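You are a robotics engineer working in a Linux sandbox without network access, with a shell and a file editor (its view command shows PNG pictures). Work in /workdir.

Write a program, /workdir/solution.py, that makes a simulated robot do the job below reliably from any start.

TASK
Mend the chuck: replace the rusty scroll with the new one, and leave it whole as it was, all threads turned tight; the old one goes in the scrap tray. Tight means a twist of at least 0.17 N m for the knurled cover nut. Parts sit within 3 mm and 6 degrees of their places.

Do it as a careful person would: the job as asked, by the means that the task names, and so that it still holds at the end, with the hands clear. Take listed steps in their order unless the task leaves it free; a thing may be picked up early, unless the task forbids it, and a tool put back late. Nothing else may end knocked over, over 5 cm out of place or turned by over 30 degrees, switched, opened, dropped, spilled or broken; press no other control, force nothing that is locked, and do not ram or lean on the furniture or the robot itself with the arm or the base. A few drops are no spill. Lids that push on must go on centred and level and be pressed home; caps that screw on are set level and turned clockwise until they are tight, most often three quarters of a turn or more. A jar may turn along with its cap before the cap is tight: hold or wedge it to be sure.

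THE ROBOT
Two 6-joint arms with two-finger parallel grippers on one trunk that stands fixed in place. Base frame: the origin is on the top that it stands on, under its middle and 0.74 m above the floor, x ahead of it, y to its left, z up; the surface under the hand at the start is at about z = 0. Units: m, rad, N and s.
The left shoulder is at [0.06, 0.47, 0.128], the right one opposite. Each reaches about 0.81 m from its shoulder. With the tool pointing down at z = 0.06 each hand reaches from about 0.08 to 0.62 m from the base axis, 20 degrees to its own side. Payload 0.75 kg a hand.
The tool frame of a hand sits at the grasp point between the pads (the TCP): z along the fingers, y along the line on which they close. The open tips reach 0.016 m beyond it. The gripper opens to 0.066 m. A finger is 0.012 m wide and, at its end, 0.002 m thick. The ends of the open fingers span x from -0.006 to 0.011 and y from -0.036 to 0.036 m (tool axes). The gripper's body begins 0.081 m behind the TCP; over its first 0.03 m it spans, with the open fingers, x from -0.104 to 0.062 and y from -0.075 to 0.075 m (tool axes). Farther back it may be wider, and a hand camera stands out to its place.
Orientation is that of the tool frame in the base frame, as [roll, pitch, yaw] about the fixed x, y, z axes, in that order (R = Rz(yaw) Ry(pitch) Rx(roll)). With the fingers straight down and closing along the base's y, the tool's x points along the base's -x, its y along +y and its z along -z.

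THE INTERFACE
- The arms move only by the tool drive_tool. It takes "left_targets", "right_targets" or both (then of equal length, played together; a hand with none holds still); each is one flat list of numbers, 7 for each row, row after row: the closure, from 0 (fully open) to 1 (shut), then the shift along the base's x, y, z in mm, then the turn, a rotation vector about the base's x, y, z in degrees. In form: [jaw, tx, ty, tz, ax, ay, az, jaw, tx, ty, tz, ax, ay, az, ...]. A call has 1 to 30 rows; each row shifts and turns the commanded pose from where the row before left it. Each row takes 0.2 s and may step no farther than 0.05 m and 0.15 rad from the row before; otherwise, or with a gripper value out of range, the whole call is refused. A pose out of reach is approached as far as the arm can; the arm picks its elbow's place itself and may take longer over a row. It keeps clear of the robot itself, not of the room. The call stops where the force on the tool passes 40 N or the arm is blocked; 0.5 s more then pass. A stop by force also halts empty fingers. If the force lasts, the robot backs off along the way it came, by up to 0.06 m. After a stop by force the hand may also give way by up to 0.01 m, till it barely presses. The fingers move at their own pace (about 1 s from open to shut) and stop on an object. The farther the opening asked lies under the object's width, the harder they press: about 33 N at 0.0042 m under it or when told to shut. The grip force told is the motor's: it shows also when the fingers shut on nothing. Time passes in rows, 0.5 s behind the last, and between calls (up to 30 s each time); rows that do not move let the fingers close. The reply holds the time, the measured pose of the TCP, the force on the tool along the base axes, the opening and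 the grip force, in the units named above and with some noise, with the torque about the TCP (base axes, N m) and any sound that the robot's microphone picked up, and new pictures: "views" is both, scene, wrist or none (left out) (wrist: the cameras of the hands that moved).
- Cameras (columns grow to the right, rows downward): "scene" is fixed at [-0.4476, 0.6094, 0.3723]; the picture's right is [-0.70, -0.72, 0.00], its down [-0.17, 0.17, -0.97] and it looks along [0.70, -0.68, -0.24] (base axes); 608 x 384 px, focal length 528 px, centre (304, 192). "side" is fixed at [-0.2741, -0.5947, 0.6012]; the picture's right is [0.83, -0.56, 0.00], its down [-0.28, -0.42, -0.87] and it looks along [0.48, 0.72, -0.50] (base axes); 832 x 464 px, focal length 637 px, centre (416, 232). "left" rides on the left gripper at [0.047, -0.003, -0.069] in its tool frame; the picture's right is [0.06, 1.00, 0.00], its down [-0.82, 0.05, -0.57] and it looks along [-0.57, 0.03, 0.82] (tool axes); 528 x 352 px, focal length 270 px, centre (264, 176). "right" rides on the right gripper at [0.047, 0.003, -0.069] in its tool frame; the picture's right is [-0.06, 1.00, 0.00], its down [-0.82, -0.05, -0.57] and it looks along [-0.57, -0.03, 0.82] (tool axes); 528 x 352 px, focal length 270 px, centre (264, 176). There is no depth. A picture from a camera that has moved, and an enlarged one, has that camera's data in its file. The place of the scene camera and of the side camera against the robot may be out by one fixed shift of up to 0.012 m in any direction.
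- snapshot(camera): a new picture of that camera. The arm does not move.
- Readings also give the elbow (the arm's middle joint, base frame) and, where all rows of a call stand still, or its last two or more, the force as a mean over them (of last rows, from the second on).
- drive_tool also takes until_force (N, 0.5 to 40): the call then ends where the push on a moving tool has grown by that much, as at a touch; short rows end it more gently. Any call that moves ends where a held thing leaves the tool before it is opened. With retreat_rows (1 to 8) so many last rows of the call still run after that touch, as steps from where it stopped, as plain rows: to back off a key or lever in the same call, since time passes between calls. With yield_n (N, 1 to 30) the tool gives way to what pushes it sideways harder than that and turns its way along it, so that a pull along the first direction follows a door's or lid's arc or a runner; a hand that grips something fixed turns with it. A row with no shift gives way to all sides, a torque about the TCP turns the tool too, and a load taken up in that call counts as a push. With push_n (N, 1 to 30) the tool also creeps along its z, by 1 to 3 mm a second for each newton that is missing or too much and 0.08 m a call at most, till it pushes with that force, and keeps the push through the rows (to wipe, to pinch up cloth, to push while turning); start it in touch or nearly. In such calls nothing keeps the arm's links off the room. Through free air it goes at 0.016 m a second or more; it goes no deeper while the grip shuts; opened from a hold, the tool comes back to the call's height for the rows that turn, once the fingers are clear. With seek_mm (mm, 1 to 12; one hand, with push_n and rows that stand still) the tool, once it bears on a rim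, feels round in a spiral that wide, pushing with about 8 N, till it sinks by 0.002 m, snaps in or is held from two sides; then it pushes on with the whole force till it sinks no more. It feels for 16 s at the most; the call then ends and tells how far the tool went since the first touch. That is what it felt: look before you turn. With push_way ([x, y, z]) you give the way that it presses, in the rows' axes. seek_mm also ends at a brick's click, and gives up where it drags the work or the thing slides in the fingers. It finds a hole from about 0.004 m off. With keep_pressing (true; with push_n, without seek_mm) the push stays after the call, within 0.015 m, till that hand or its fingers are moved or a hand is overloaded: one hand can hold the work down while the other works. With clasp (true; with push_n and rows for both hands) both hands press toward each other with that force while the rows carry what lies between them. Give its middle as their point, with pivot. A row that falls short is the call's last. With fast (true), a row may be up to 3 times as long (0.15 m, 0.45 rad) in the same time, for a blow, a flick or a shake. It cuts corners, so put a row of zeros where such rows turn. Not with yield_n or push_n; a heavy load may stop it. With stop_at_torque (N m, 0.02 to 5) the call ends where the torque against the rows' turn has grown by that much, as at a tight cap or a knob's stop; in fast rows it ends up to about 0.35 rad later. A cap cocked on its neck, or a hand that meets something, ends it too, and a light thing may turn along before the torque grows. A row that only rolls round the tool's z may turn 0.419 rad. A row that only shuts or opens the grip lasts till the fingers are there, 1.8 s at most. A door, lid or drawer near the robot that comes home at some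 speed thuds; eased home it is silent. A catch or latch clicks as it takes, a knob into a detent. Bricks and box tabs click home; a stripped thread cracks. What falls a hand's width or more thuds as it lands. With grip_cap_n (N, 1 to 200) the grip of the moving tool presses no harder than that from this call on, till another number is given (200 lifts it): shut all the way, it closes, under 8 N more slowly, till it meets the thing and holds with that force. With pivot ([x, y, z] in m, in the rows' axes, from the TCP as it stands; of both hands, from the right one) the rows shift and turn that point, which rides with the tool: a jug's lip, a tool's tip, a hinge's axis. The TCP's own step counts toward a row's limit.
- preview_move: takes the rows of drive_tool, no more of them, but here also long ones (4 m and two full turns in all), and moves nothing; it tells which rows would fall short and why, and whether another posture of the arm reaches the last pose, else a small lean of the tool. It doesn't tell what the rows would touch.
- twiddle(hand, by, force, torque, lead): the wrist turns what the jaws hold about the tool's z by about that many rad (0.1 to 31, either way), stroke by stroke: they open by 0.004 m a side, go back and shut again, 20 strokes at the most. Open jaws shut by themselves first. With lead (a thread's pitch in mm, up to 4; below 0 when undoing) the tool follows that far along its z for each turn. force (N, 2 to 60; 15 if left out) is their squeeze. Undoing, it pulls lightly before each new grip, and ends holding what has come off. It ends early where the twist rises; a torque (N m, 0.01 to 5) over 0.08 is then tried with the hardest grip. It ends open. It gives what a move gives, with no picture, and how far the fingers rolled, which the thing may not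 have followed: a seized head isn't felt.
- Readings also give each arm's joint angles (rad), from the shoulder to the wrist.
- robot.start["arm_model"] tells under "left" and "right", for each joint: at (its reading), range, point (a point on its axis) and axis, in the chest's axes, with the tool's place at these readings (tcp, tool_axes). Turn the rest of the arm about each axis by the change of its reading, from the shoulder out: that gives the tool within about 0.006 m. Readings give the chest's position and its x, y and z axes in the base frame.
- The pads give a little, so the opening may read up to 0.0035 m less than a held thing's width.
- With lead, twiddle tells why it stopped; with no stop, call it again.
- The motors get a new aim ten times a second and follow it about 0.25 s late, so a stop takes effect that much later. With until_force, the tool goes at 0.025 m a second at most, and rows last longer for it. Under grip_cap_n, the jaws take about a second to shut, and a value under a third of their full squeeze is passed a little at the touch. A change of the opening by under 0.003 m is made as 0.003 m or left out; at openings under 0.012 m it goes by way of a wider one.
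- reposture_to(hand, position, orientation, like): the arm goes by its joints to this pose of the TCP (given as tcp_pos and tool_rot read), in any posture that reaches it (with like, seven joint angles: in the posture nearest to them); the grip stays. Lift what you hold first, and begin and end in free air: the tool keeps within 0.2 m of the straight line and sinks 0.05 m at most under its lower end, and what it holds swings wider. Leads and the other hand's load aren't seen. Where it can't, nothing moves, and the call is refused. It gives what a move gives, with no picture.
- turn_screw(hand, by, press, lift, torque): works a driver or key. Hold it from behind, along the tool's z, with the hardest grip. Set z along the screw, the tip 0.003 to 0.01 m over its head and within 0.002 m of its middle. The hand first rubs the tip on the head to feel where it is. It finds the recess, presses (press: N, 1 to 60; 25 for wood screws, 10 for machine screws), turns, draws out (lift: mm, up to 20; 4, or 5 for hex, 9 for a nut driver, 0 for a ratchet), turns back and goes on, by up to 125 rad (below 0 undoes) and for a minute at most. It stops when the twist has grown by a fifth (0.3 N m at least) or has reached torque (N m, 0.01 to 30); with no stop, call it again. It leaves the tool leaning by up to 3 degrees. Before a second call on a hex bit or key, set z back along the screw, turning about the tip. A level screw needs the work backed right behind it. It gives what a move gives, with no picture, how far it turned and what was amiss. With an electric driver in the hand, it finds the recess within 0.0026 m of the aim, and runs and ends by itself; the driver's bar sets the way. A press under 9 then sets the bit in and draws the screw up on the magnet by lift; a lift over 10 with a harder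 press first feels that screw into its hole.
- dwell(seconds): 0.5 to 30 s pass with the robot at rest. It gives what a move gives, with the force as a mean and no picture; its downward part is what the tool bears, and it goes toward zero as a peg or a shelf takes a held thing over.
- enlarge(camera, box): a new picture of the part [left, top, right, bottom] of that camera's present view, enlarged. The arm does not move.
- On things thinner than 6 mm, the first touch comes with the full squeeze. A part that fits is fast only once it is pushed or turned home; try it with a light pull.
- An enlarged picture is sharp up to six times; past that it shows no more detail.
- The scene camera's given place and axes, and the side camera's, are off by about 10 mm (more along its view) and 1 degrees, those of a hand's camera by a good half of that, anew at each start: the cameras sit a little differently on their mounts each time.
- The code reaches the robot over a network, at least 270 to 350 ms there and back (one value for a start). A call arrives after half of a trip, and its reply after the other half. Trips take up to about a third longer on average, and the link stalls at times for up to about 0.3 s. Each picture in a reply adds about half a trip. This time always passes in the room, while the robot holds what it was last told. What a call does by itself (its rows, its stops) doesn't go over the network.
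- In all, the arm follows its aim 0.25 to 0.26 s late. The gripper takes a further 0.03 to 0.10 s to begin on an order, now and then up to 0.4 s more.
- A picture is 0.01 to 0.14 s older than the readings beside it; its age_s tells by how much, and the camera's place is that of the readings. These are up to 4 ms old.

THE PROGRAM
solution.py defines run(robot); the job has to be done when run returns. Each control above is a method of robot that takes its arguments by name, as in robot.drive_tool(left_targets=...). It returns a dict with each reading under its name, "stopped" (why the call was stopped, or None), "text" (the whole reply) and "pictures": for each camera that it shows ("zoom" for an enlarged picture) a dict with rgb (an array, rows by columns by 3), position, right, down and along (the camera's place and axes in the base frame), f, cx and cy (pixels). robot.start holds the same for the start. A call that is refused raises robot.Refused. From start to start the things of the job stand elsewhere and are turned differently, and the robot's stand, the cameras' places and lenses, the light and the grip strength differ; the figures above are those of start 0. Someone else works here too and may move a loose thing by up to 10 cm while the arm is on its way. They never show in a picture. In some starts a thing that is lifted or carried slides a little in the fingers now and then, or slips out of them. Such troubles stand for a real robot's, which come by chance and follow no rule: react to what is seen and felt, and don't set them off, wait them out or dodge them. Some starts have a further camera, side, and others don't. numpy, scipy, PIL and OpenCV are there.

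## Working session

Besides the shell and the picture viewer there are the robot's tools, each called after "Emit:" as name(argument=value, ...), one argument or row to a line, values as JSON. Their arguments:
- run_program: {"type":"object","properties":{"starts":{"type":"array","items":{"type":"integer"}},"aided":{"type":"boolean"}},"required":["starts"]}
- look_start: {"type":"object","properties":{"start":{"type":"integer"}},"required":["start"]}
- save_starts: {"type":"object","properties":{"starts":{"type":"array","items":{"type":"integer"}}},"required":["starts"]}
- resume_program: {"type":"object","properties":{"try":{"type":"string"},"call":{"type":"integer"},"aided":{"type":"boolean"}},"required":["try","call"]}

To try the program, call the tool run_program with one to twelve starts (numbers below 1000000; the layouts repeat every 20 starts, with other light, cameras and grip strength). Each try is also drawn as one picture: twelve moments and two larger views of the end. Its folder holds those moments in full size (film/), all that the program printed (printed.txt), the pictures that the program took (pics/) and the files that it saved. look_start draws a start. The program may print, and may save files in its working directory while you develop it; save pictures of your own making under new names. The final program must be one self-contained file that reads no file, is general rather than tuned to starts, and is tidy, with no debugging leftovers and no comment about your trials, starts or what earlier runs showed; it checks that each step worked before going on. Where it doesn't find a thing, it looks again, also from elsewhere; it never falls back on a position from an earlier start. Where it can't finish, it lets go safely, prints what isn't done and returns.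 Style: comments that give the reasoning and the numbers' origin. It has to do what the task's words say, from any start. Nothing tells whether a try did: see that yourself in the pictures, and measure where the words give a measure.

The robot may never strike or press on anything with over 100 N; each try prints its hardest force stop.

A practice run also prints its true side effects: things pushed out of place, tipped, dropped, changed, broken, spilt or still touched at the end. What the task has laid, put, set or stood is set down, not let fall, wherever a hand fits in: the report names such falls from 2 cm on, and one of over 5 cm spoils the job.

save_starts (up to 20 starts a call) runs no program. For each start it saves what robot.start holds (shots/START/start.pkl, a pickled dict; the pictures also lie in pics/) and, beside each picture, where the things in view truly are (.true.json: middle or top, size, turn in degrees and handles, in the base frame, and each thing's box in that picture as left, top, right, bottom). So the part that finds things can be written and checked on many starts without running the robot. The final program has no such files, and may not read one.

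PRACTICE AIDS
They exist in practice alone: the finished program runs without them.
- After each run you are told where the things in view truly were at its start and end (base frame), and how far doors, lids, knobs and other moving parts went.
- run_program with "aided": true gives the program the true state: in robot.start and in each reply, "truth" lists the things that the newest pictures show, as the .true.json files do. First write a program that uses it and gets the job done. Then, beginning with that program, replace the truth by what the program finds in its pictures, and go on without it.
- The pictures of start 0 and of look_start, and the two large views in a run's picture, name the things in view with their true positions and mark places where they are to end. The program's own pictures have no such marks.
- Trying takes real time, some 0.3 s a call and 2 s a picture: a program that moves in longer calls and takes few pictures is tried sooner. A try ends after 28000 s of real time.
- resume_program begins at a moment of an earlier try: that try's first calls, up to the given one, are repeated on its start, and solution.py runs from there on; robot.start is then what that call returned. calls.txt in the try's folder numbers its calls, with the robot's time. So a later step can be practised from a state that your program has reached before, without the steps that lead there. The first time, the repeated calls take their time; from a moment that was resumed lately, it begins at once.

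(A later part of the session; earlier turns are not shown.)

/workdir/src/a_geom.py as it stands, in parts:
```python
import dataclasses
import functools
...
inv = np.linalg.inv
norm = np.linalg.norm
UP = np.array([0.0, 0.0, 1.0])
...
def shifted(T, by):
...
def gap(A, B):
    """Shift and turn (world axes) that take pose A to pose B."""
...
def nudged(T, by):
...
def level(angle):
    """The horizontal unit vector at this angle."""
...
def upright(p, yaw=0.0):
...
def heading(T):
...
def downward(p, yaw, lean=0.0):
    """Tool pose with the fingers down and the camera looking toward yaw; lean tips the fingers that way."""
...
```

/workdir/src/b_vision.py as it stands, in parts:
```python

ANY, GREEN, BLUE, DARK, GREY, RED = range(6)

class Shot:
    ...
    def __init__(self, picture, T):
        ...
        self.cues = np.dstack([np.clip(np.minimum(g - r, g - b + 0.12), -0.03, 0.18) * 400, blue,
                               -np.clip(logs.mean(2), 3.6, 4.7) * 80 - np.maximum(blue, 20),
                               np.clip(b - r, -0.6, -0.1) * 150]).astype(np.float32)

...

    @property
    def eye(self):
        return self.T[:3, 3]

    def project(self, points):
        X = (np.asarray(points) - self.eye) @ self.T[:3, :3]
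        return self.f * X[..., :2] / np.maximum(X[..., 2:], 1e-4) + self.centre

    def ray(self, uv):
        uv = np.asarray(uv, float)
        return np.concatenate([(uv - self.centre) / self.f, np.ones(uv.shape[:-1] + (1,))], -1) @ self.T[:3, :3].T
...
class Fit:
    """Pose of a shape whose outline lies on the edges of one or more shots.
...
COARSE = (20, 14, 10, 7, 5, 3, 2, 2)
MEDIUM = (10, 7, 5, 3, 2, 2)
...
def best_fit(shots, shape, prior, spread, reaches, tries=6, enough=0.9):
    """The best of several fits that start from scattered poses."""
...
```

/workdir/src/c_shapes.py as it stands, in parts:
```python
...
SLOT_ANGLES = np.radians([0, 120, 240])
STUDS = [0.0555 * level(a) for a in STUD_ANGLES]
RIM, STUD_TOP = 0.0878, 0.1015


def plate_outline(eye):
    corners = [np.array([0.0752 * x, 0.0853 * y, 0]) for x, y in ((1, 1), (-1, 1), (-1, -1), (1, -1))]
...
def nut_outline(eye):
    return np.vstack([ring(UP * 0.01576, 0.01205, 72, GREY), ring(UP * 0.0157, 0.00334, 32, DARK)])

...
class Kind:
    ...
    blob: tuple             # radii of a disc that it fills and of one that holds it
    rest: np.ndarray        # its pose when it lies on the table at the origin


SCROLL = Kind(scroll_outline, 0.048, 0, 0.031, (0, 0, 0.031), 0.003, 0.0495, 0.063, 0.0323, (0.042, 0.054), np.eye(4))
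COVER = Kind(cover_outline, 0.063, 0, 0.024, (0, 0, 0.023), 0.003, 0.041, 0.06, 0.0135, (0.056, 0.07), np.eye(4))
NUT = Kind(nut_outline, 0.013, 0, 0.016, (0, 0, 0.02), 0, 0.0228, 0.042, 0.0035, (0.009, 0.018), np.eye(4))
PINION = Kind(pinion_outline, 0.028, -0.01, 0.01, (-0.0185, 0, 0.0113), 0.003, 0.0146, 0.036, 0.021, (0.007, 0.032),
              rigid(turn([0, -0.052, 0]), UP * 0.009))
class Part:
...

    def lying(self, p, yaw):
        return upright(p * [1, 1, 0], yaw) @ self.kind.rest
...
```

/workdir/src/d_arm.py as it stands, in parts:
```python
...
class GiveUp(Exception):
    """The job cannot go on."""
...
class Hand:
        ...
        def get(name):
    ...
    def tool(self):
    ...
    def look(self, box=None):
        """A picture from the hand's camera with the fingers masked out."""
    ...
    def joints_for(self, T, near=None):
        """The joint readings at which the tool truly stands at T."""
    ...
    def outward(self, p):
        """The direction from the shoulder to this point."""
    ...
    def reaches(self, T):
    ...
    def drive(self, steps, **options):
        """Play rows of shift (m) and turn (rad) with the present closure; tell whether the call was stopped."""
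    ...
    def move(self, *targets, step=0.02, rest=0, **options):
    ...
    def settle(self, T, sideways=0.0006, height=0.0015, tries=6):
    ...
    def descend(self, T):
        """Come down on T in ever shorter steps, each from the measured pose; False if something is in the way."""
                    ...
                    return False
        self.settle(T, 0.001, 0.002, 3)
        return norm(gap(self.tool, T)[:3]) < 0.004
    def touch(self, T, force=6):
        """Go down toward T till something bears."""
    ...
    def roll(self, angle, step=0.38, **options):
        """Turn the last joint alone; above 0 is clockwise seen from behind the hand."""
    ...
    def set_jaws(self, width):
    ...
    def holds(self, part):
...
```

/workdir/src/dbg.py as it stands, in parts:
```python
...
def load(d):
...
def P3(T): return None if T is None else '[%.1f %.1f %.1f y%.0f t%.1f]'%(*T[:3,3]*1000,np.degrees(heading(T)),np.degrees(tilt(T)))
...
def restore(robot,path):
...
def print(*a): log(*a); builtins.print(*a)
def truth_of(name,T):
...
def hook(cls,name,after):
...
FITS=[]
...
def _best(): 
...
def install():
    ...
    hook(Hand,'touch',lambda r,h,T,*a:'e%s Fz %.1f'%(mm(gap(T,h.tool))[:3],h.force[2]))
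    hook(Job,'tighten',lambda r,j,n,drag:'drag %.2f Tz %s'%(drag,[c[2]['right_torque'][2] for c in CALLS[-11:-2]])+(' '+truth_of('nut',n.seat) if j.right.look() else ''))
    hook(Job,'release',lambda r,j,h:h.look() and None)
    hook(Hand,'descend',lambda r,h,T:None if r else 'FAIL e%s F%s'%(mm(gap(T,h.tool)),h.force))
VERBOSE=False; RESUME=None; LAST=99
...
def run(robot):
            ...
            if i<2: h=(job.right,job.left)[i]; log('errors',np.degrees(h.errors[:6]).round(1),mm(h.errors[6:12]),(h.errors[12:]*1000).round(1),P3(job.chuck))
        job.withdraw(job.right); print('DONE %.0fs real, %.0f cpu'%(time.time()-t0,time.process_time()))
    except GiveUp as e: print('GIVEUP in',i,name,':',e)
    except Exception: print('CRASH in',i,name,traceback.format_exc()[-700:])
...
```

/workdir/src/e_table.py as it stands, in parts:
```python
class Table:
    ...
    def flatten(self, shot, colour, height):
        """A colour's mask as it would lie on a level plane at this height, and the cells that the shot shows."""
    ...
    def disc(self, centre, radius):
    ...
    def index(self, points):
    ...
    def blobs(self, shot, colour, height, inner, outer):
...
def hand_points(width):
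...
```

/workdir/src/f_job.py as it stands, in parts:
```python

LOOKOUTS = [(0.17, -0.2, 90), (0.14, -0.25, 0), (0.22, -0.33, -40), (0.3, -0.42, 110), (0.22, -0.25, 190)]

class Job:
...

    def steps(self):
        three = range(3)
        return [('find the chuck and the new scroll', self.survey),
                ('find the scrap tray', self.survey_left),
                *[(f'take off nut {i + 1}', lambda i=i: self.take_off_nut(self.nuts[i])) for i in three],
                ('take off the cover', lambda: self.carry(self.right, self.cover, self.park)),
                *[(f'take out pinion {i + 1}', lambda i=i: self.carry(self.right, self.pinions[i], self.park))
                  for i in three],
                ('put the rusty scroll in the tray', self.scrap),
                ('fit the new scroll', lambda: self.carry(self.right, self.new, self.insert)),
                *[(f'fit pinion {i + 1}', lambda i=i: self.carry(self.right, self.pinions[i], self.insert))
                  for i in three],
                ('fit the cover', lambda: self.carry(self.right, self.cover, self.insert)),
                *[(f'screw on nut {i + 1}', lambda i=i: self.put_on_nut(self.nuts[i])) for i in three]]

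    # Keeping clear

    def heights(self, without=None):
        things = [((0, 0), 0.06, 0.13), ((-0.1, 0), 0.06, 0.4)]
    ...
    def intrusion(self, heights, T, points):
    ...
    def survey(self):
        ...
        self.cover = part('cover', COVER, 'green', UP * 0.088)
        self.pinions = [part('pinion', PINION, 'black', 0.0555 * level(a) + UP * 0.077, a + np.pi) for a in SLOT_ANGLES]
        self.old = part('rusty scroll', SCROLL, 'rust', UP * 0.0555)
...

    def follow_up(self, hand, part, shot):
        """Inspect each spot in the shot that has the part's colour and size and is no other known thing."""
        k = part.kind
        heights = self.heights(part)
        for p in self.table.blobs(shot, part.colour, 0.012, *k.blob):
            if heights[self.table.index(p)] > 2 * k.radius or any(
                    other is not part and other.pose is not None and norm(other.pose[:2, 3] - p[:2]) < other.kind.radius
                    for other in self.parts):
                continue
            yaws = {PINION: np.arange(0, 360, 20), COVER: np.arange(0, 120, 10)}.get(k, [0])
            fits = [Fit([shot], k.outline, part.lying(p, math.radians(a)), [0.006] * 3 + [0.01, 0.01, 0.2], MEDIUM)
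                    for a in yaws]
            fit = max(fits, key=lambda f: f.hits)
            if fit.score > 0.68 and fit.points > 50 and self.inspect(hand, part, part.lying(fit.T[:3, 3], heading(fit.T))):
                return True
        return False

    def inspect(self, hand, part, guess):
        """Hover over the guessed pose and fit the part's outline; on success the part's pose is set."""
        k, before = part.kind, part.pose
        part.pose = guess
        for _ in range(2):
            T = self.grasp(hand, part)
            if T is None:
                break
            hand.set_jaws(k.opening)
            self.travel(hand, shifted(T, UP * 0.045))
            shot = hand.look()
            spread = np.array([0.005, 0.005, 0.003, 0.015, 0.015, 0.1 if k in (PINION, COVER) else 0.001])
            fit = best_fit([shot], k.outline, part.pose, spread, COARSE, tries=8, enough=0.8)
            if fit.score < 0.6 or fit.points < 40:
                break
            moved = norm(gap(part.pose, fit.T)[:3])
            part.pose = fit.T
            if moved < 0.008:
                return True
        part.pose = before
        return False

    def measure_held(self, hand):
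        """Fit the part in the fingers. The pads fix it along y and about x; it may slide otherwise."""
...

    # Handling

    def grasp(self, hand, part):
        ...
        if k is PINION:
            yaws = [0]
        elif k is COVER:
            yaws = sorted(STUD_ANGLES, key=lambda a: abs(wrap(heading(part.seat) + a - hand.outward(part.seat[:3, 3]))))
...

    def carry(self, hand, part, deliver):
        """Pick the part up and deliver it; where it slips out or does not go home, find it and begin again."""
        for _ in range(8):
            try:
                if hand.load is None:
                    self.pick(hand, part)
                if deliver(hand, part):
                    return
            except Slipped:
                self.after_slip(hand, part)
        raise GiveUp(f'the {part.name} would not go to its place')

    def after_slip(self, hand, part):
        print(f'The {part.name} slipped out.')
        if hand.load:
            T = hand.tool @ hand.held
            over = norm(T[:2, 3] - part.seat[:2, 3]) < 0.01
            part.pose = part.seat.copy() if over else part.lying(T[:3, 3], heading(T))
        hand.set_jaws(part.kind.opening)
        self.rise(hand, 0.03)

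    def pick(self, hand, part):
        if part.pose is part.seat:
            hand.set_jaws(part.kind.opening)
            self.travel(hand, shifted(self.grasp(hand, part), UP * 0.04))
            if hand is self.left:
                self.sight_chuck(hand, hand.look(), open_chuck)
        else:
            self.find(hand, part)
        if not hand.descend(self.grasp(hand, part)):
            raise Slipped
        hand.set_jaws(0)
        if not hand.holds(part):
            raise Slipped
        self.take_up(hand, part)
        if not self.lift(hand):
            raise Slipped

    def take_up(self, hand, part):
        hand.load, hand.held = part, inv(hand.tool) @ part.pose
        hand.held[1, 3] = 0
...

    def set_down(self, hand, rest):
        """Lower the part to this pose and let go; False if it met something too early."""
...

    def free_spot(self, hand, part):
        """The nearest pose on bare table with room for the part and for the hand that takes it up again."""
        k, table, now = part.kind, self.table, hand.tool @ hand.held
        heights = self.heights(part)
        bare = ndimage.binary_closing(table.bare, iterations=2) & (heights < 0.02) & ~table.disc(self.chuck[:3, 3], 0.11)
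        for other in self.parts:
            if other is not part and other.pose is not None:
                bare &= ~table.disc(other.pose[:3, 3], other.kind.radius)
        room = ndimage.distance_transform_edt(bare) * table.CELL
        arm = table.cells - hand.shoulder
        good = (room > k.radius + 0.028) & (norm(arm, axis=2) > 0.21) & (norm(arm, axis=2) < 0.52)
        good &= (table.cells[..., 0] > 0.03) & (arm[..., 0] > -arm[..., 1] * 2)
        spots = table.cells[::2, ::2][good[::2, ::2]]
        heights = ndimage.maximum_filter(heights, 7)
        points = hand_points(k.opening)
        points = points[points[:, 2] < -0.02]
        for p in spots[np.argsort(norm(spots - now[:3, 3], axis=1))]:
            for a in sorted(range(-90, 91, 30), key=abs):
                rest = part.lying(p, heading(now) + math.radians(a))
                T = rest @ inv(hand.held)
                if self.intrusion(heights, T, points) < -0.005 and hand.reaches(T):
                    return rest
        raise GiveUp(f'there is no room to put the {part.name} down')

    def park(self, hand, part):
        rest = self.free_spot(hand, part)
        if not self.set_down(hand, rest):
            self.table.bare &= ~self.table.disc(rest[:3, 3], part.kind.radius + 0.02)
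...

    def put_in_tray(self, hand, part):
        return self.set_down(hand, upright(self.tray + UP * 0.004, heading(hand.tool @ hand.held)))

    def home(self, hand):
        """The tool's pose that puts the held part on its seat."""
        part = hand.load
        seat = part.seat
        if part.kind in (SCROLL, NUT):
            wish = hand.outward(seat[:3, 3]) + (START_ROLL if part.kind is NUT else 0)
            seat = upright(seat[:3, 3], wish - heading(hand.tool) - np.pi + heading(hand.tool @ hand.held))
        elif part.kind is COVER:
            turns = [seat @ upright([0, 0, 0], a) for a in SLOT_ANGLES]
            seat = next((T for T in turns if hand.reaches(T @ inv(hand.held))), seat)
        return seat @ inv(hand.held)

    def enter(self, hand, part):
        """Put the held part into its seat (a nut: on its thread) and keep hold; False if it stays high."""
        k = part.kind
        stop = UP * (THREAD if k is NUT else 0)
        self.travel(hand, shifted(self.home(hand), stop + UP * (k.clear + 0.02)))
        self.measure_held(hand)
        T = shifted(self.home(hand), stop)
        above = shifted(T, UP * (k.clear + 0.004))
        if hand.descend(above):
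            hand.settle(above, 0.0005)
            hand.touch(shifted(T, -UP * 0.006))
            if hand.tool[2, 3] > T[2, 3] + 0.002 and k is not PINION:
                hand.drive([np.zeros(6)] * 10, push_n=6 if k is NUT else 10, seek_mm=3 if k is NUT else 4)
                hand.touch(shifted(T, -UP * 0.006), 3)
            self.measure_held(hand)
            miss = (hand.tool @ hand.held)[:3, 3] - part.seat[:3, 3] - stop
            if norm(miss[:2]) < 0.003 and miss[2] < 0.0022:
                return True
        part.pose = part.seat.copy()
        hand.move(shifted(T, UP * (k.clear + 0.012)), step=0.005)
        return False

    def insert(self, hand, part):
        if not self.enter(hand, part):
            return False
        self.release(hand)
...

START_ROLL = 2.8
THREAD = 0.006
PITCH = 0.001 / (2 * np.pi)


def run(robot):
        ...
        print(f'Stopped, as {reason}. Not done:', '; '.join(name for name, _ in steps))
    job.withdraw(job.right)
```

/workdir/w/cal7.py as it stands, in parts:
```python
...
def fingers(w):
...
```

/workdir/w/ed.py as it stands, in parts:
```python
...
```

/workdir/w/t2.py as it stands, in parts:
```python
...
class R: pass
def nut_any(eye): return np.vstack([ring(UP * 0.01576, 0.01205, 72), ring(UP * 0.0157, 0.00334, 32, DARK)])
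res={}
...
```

```bash
cd /workdir && cp -r src src_029 && cat > w/e8.py <<'E'
exec(open('/workdir/w/ed.py').read())
sub('b_vision.py','ANY, GREEN, BLUE, DARK, GREY, RED = range(6)','ANY, GREEN, BLUE, DARK = range(4)')
sub('b_vision.py','''- np.maximum(blue, 20),
                               np.clip(b - r, -0.6, -0.1) * 150]).astype(np.float32)''','''- np.maximum(blue, 20)]).astype(np.float32)''')
sub('c_shapes.py','0.01205, 72, GREY)','0.01205, 72)')
sub('c_shapes.py','(-0.0185, 0, 0.0113)','(-0.02, 0, 0.0113)')
sub('d_arm.py','self.settle(T, 0.001, 0.002, 3)','self.settle(T, 0.001, 0.002, 5)')
f='f_job.py'
sub(f,"(0.22, -0.25, 190)]","(0.22, -0.25, 190),\n            (0.32, -0.56, 20)]")
sub(f,"0.0555 * level(a) + UP * 0.077","0.056 * level(a) + UP * 0.077")
between(f,'    def steps(self):','    # Keeping clear','''    def steps(self):
        def task(text, name, deliver):
            return text, lambda: [self.carry(self.right, part, deliver) for part in self.parts if part.name == name]
        def one(name, i, deliver):
            return name, lambda: self.carry(self.right, [p for p in self.parts if p.name == name][i], deliver)
        three = range(3)
        return [('find the chuck and the new scroll', self.survey),
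                ('find the scrap tray', self.survey_left),
                *[one('nut', i, self.park) for i in three],
                one('cover', 0, self.park),
                *[one('pinion', i, self.park) for i in three],
                ('put the rusty scroll in the tray', self.scrap),
                one('new scroll', 0, self.insert),
                *[one('pinion', i, self.insert) for i in three],
                one('cover', 0, self.insert),
                *[one('nut', i, self.screw_on) for i in three]]

''')
between(f,'    def follow_up(','    # Handling','''    def follow_up(self, hand, part, shot):
        return any(self.inspect(hand, part, guess) for guess in self.candidates(part, shot))

    def candidates(self, part, shot):
        """The poses of the spots in the shot that have the part's colour and outline and are no other known thing."""
        k = part.kind
        heights = self.heights(part)
        twins = [p.pose[:2, 3] for p in self.parts if p is not part and p.name == part.name and p.pose is not None]
        for floor in (0, part.seat[2, 3]) if k is NUT else (0,):
            for p in self.table.blobs(shot, part.colour, floor + 0.012, *k.blob):
                on_chuck = norm(p[:2] - self.chuck[:2, 3]) < 0.065
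                if (on_chuck != (floor > 0) or heights[self.table.index(p)] > floor + 2 * k.radius
                        or any(norm(twin - p[:2]) < 0.013 for twin in twins)):
                    continue
                yaws = np.radians({PINION: range(0, 360, 20), COVER: range(0, 120, 10)}.get(k, [0]))
                fits = [Fit([shot], k.outline, shifted(part.lying(p, a), UP * floor), [0.006] * 3 + [0.01, 0.01, 0.2], MEDIUM)
                        for a in yaws]
                fit = max(fits, key=lambda f: f.hits)
                if fit.score > 0.68 and fit.points > 50:
                    yield shifted(part.lying(fit.T[:3, 3], heading(fit.T)), UP * floor)

    def inspect(self, hand, part, guess):
        """Hover over the guessed pose and fit the part's outline; on success the part's pose is set."""
        k, before = part.kind, part.pose
        spread = np.array([0.005, 0.005, 0.003, 0.015, 0.015, 0.1 if k in (PINION, COVER) else 0.001])
        for _ in range(4):
            part.pose = guess
            T = None if guess is None else self.grasp(hand, part)
            if T is None:
                break
            hand.set_jaws(k.opening)
            self.travel(hand, shifted(T, UP * 0.045))
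            shot = hand.look()
            fit = best_fit([shot], k.outline, guess, spread, COARSE, tries=8, enough=0.8)
            if fit.score < (0.5 if part.at_seat else 0.6) or fit.points < 40:
                guess = next(self.candidates(part, shot), None)
            elif norm(gap(guess, fit.T)[:3]) > 0.008:
                guess = fit.T
            else:
                part.pose = fit.T
                return True
        part.pose = before
        return False

    def measure_held(self, hand):
        """Fit the part in the fingers. The pads fix it along y and about x; it may slide otherwise."""
        k = hand.load.kind
        shot = hand.look([132, 88, 396, 264] if k in (NUT, PINION) else None)
        shot.T = hand.mount
        spread = np.array([0.002, 0.0004, 0.003, 0.01, 0.008 if k is PINION else 0.04, 0.08 if k is COVER else 0.005])
        fits = [Fit([shot], k.outline, shifted(hand.held, UP * slide), spread, COARSE) for slide in (0, 0.004, 0.008, 0.012)]
        fit = max(fits, key=lambda f: f.score + 0.1 * (f is fits[0]))
        if k is PINION and fit.score < 0.5:
            spread[4] = 0.08
            drooped = [nudged(hand.held, np.array([0, 0, 0.017, 0, 1, 0]) * a) for a in (0.15, 0.3, 0.45, 0.6)]
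            fit = max([fit] + [Fit([shot], k.outline, T, spread, COARSE) for T in drooped],
                      key=lambda f: f.score + 0.2 * (f is fit))
        if fit.score > 0.45:
            hand.held = fit.T

    def seated(self, hand, part):
        """Check from above that the part which was let go lies in its seat. If not, it is to be found anew."""
        k = part.kind
        spread = np.array([0.003, 0.003, 0.001 if k is PINION else 0.002, 0.01, 0.01, 0.03])
        seat = part.nearest_seat(part.pose)
        for _ in range(2):
            fit = best_fit([hand.look()], k.outline, seat, spread, MEDIUM, tries=4, enough=0.85)
            miss = gap(seat, fit.T)
            if fit.score > 0.42 and norm(miss[:2]) < 0.0025 and miss[2] < 0.0028:
                part.pose = part.seat
                return True
            self.rise(hand, 0.012)
        part.pose = seat.copy()
        return False

''')
sub(f,"            yaws = [0]\n","            yaws = [0, 0.1, -0.1, 0.2, -0.2]\n")
between(f,'    def carry(','    def set_down(','''    def carry(self, hand, part, deliver):
        """Pick the part up and deliver it; where it slips out or does not go home, find it and begin again."""
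        for attempt in range(10):
            try:
                if hand.load is None and not self.pick(hand, part):
                    self.let_go(hand, part)
                    part.pose = part.pose.copy()
                elif deliver(hand, part):
                    return
                elif hand.load and attempt % 3 == 2:
                    self.park(hand, part)
            except Slipped:
                print(f'The {part.name} slipped out of the fingers.')
                T = hand.tool @ hand.held
                over = norm(T[:2, 3] - part.seat[:2, 3]) < 0.01
                part.pose = shifted(part.nearest_seat(T), UP * part.kind.landing) if over else part.lying(T[:3, 3], heading(T))
                self.let_go(hand, part)
        raise GiveUp(f'the {part.name} would not go to its place')

    def let_go(self, hand, part):
        hand.set_jaws(part.kind.opening)
        self.rise(hand, 0.035)

    def pick(self, hand, part):
        """Grip the part and lift it; False if that fails."""
        if part.pose is part.seat:
            hand.set_jaws(part.kind.opening)
            self.travel(hand, shifted(self.grasp(hand, part), UP * 0.04))
            if hand is self.left:
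                self.sight_chuck(hand, hand.look(), open_chuck)
        else:
            self.find(hand, part)
        if part.kind is NUT and part.at_seat:
            self.unscrew(part)
        elif hand.descend(self.grasp(hand, part)):
            hand.set_jaws(0)
        if not hand.holds(part):
            return False
        held = inv(hand.tool) @ part.pose
        held[1, 3] = 0
        if part.kind is PINION:
            shaft = held[:3, 0] * [1, 0, 1] / norm(held[::2, 0])
            held[:3, :3] = np.c_[shaft, [0, 1, 0], np.cross(shaft, [0, 1, 0])]
        hand.load, hand.held = part, held
        return self.lift(hand)

    def lift(self, hand):
        """Draw the part straight up till it is free; False if it is stuck."""
        part, T = hand.load, hand.tool
        height = 0.022 + part.kind.clear * part.at_seat
        for z in [*np.arange(0.004, height - 0.003, 0.007), height]:
            if hand.move(shifted(T, UP * z)) or hand.force[2] < -26:
                hand.touch(shifted(T, -UP * 0.004))
                return False
        self.measure_held(hand)
        return True

    def release(self, hand):
        part = hand.load
        part.pose = hand.tool @ hand.held
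        hand.set_jaws(part.kind.width + 0.005)
        hand.drive([np.zeros(6)] * 4)
        self.let_go(hand, part)

''')
between(f,'    def free_spot(','    def park(','''    def free_spot(self, hand, part):
        """The nearest pose on bare table with room for the part and for the hand that takes it up again."""
        k, table, now = part.kind, self.table, hand.tool @ hand.held
        heights = self.heights(part)
        bare = ndimage.binary_closing(table.bare, iterations=2) & (heights < 0.02) & ~table.disc(self.chuck[:3, 3], 0.11)
        for other in self.parts:
            if other is not part and other.pose is not None:
                bare &= ~table.disc(other.pose[:3, 3], other.kind.radius)
        room = ndimage.distance_transform_edt(bare) * table.CELL
        arm = table.cells - hand.shoulder
        reach, inward = norm(arm, axis=2), -np.sign(hand.shoulder[1]) * arm[..., 1]
        heights = ndimage.maximum_filter(heights, 7)
        points = hand_points(k.opening)
        points = points[points[:, 2] < -0.02]
        for margin, nearest, rear in ((0.028, 0.21, 0.03), (0.024, 0.19, -0.03), (0.016, 0.17, -0.03)):
            good = (room > k.radius + margin) & (reach > nearest) & (reach < 0.52)
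            good &= (table.cells[..., 0] > rear) & (arm[..., 0] > -1.5 * inward)
            spots = table.cells[::2, ::2][good[::2, ::2]]
            for p in spots[np.argsort(norm(spots - now[:3, 3], axis=1))]:
                for a in sorted(range(-150, 181, 30), key=abs):
                    rest = part.lying(p, heading(now) + math.radians(a))
                    T = rest @ inv(hand.held)
                    if self.intrusion(heights, T, points) < -0.005 and hand.reaches(T):
                        return rest
        raise GiveUp(f'there is no room to put the {part.name} down')

''')
between(f,'    def put_in_tray(','START_ROLL = 2.8','''    def put_in_tray(self, hand, part):
        """Set the part down in the tray. If there is no tray round it, that has been moved: look for it again."""
        if self.set_down(hand, upright(self.tray + UP * 0.004, heading(hand.tool @ hand.held))):
            shot, p = hand.look(), part.pose[:3, 3]
            (red, seen), (dull_red, _) = (self.table.flatten(shot, colour, 0.01) for colour in ('red', 'rust'))
            around = seen & self.table.disc(p, 0.064) & ~self.table.disc(p, 0.054)
            if (red | dull_red)[around].sum() > 0.8 * around.sum():
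                return True
        elif not self.park(hand, part):
            return False
        self.find_tray()
        return False

    def home(self, hand):
        """The tool's pose that puts the held part on its seat."""
        part = hand.load
        seat = part.seat
        if part.kind in (SCROLL, NUT):
            wish = hand.outward(seat[:3, 3]) + (START_ROLL if part.kind is NUT else 0)
            seat = upright(seat[:3, 3], wish - heading(hand.tool) - np.pi + heading(hand.tool @ hand.held))
        elif part.kind is COVER:
            turns = [seat @ upright([0, 0, 0], a) for a in SLOT_ANGLES]
            seat = next((T for T in turns if hand.reaches(T @ inv(hand.held))), seat)
        return shifted(seat, UP * part.kind.landing) @ inv(hand.held)

    def enter(self, hand, part):
        """Put the held part into its seat (a nut: on its thread) and keep hold; False if it stays high."""
        k = part.kind
        self.travel(hand, shifted(self.home(hand), UP * (k.clear + 0.02)))
        self.measure_held(hand)
        T = self.home(hand)
        inward = part.seat[:3, 0] * (k is PINION)
        above = shifted(T, UP * (k.clear + 0.004) + 0.001 * inward)
        if hand.descend(above):
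            hand.settle(above, 0.0005)
            if k is PINION:
                hand.touch(shifted(T, UP * 0.004 + 0.001 * inward))
                if hand.tool[2, 3] < T[2, 3] + 0.008:
                    hand.settle(shifted(T, UP * 0.003 - 0.0025 * inward), tries=2)
            hand.touch(shifted(T, -UP * 0.006 - 0.0025 * inward))
            if hand.tool[2, 3] > T[2, 3] + 0.002 and k is not PINION:
                hand.drive([np.zeros(6)] * 10, push_n=6 if k is NUT else 10, seek_mm=3 if k is NUT else 4)
                hand.touch(shifted(T, -UP * 0.006), 3)
                self.measure_held(hand)
                T = self.home(hand)
            miss = gap(T, hand.tool)
            if norm(miss[:2]) < 0.004 and miss[2] < (0.003 if k is PINION else 0.0022):
                return True
        hand.move(shifted(T, UP * (k.clear + 0.012)), step=0.005)
        return False

    def insert(self, hand, part):
        if not self.enter(hand, part):
            return False
        self.release(hand)
        return self.seated(hand, part)

    # Nuts

    def regrip(self, nut, height, roll):
        """Let go of the nut, turn the wrist to this angle above it and grip it again; height is over its seat."""
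        hand = self.right

        def pose(above):
            return downward(nut.seat[:3, 3] + UP * (height + NUT.grip[2] + above), heading(hand.tool) + np.pi)
        for _ in range(3):
            hand.set_jaws(NUT.opening)
            hand.move(pose(0.003), pose(0.026))
            hand.roll(roll - hand.q[5])
            if hand.descend(pose(0)):
                hand.set_jaws(0)
                if hand.holds(nut):
                    return True
        return False

    def stroke(self, nut, turned, angle, **options):
        """Grip the nut, which stands so many rad off its seat, and turn it; tells the new angle and if it stopped."""
        hand = self.right
        if not self.regrip(nut, np.clip(turned * PITCH, 0, THREAD), -math.copysign(START_ROLL, angle)):
            return turned, False
        before = hand.q[5]
        stopped = hand.roll(angle, **options)
        return turned - (hand.q[5] - before), stopped

    def unscrew(self, nut):
        """Turn the nut till it is off its thread, and keep hold of it."""
        hand = self.right
        turned = np.clip(nut.pose[2, 3] - nut.seat[2, 3] - 0.003, 0, THREAD - 0.002) / PITCH
        tight = turned == 0
        for _ in range(16):
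            if tight:
                turned, tight = self.stroke(nut, 0, -0.5, step=0.1)[0], False
            else:
                turned, tight = self.stroke(nut, turned, -2 * START_ROLL, stop_at_torque=0.15)
            if not hand.holds(nut):
                return
            if turned * PITCH > THREAD + 0.0001 and not tight:
                nut.pose = shifted(nut.seat, UP * THREAD)
                return
        raise GiveUp('a nut does not come off')

    def screw_on(self, hand, nut):
        if not self.enter(hand, nut):
            return False
        hand.load, nut.pose = None, nut.seat.copy()
        drag = self.run_down(nut)
        tight = drag is not None and self.tighten(nut, drag)
        self.let_go(hand, nut)
        return tight and self.seated(hand, nut)

    def run_down(self, nut):
        """Turn the nut till it bears. Gives the wrist's own friction, or None if the nut did not stop at its seat."""
        hand = self.right
        before = hand.q[5]
        hand.roll(START_ROLL - before, stop_at_torque=0.12)
        turned, drags = THREAD / PITCH - (hand.q[5] - before), []
        for _ in range(11):
            step = 0.38 if turned > 2 * START_ROLL + 1 else 0.13
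            turned, stopped = self.stroke(nut, turned, 2 * START_ROLL, step=step, stop_at_torque=0.12)
            if not hand.holds(nut):
                break
            if not stopped:
                drags.append(hand.torque[2])
            elif turned < np.pi and drags:
                return np.median(drags)
        return None

    def tighten(self, nut, drag):
        hand, twists, twist = self.right, [], 0
        for _ in range(4):
            if twist > 0.25 or not self.regrip(nut, 0, 0):
                break
            for _ in range(9):
                hand.roll(0.05)
                twists.append(hand.torque[2] - drag)
            twist = sorted(twists)[-2]
        return twist > 0.17

    def leave(self):
        """Put down whatever is still held and take both hands out of the way."""
        for hand in (self.right, self.left):
            with contextlib.suppress(GiveUp, Slipped):
                if hand.load:
                    self.park(hand, hand.load)
            with contextlib.suppress(Slipped):
                if hand.load:
                    hand.touch(shifted(hand.tool, -UP * hand.tool[2, 3]))
            if hand.jaw == 1:
                hand.set_jaws(min(0.066, hand.width + 0.016))
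            self.withdraw(hand)


''')
sub(f,"""    job.withdraw(job.right)""","""    job.leave()""")
sub('a_geom.py','import dataclasses','import contextlib\nimport dataclasses')
sub('c_shapes.py',"""    rest: np.ndarray        # its pose when it lies on the table at the origin
""","""    rest: np.ndarray        # its pose when it lies on the table at the origin
    landing: float = 0.0    # how far over its seat it stays when it is only put on
""")
sub('c_shapes.py',"(0.009, 0.018), np.eye(4))","(0.009, 0.018), np.eye(4), THREAD)")
sub('c_shapes.py',"RIM, STUD_TOP = 0.0878, 0.1015\n","RIM, STUD_TOP = 0.0878, 0.1015\nTHREAD = 0.006\nPITCH = 0.001 / (2 * np.pi)\n")
sub(f,"THREAD = 0.006\nPITCH = 0.001 / (2 * np.pi)\n","")
sub('c_shapes.py',"""    def lying(self""","""    @property
    def at_seat(self):
        return norm(self.pose[:2, 3] - self.seat[:2, 3]) < 0.006 and abs(self.pose[2, 3] - self.seat[2, 3]) < 0.015

    def nearest_seat(self, T):
        \"\"\"The seat, for the cover turned to the one of its three ways that is nearest to T.\"\"\"
        ways = SLOT_ANGLES if self.kind is COVER else [0]
        return min((self.seat @ upright([0, 0, 0], a) for a in ways), key=lambda S: abs(twist(S, T)))

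    def lying(self""")
d='dbg.py'
sub(d,"""    hook(Job,'release',lambda r,j,h:h.look() and None)
""","""    hook(Job,'seated',lambda r,j,h,p:'%s %s %s d%s %s'%(p.name,'ok' if r else 'FAIL',_best(),(gap(p.seat,max(FITS,key=lambda f:f.score).T)[:3]@p.seat[:3,:3]*1000).round(1),truth_of(p.name,p.seat)))
    hook(Job,'pick',lambda r,j,h,p:None if r else 'FAIL w%.4f g%.0f'%(h.width,h.grip))
    hook(Job,'regrip',lambda r,j,*a:None if r else 'FAIL')
    hook(Job,'run_down',lambda r,j,*a:None if r is not None else 'FAIL')
    hook(Job,'put_in_tray',lambda r,j,*a:None if r else 'FAIL')
""")
sub(d,"""+(' '+truth_of('nut',n.seat) if j.right.look() else ''))""","""+('' if r else ' FAIL'))""")
sub(d,"job.withdraw(job.right); print('DONE","job.leave(); print('DONE")
sub(d,"except GiveUp as e: print('GIVEUP in',i,name,':',e)","except GiveUp as e: print('GIVEUP in',i,name,':',e); job.leave()")
E
python3 w/e8.py && ./mk.sh && cat > w/t3.py <<'E'
exec(open('/workdir/w/map.py').read().split("if __name__")[0])
job=restore(R(),'029_start12/cp_6.pkl')[2]; h=job.right
import time
for p in job.pinions:
    h.load=p; h.held=inv(p.grasp(0)); h.q=h.joints_for(p.seat@p.grasp(0)); t=time.time()
    r=job.free_spot(h,p); print(P3(r),time.time()-t); p.pose=r
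mont([mapim(job)],'/workdir/w/a.png',1,1.3)
E
python3 w/t3.py
```

```text
[-16.0 -208.0 9.0 y122 t3.0] 0.07569622993469238
[-8.0 -288.0 9.0 y-58 t3.0] 0.0666513442993164
[88.0 -272.0 9.0 y92 t3.0] 0.06700468063354492
```

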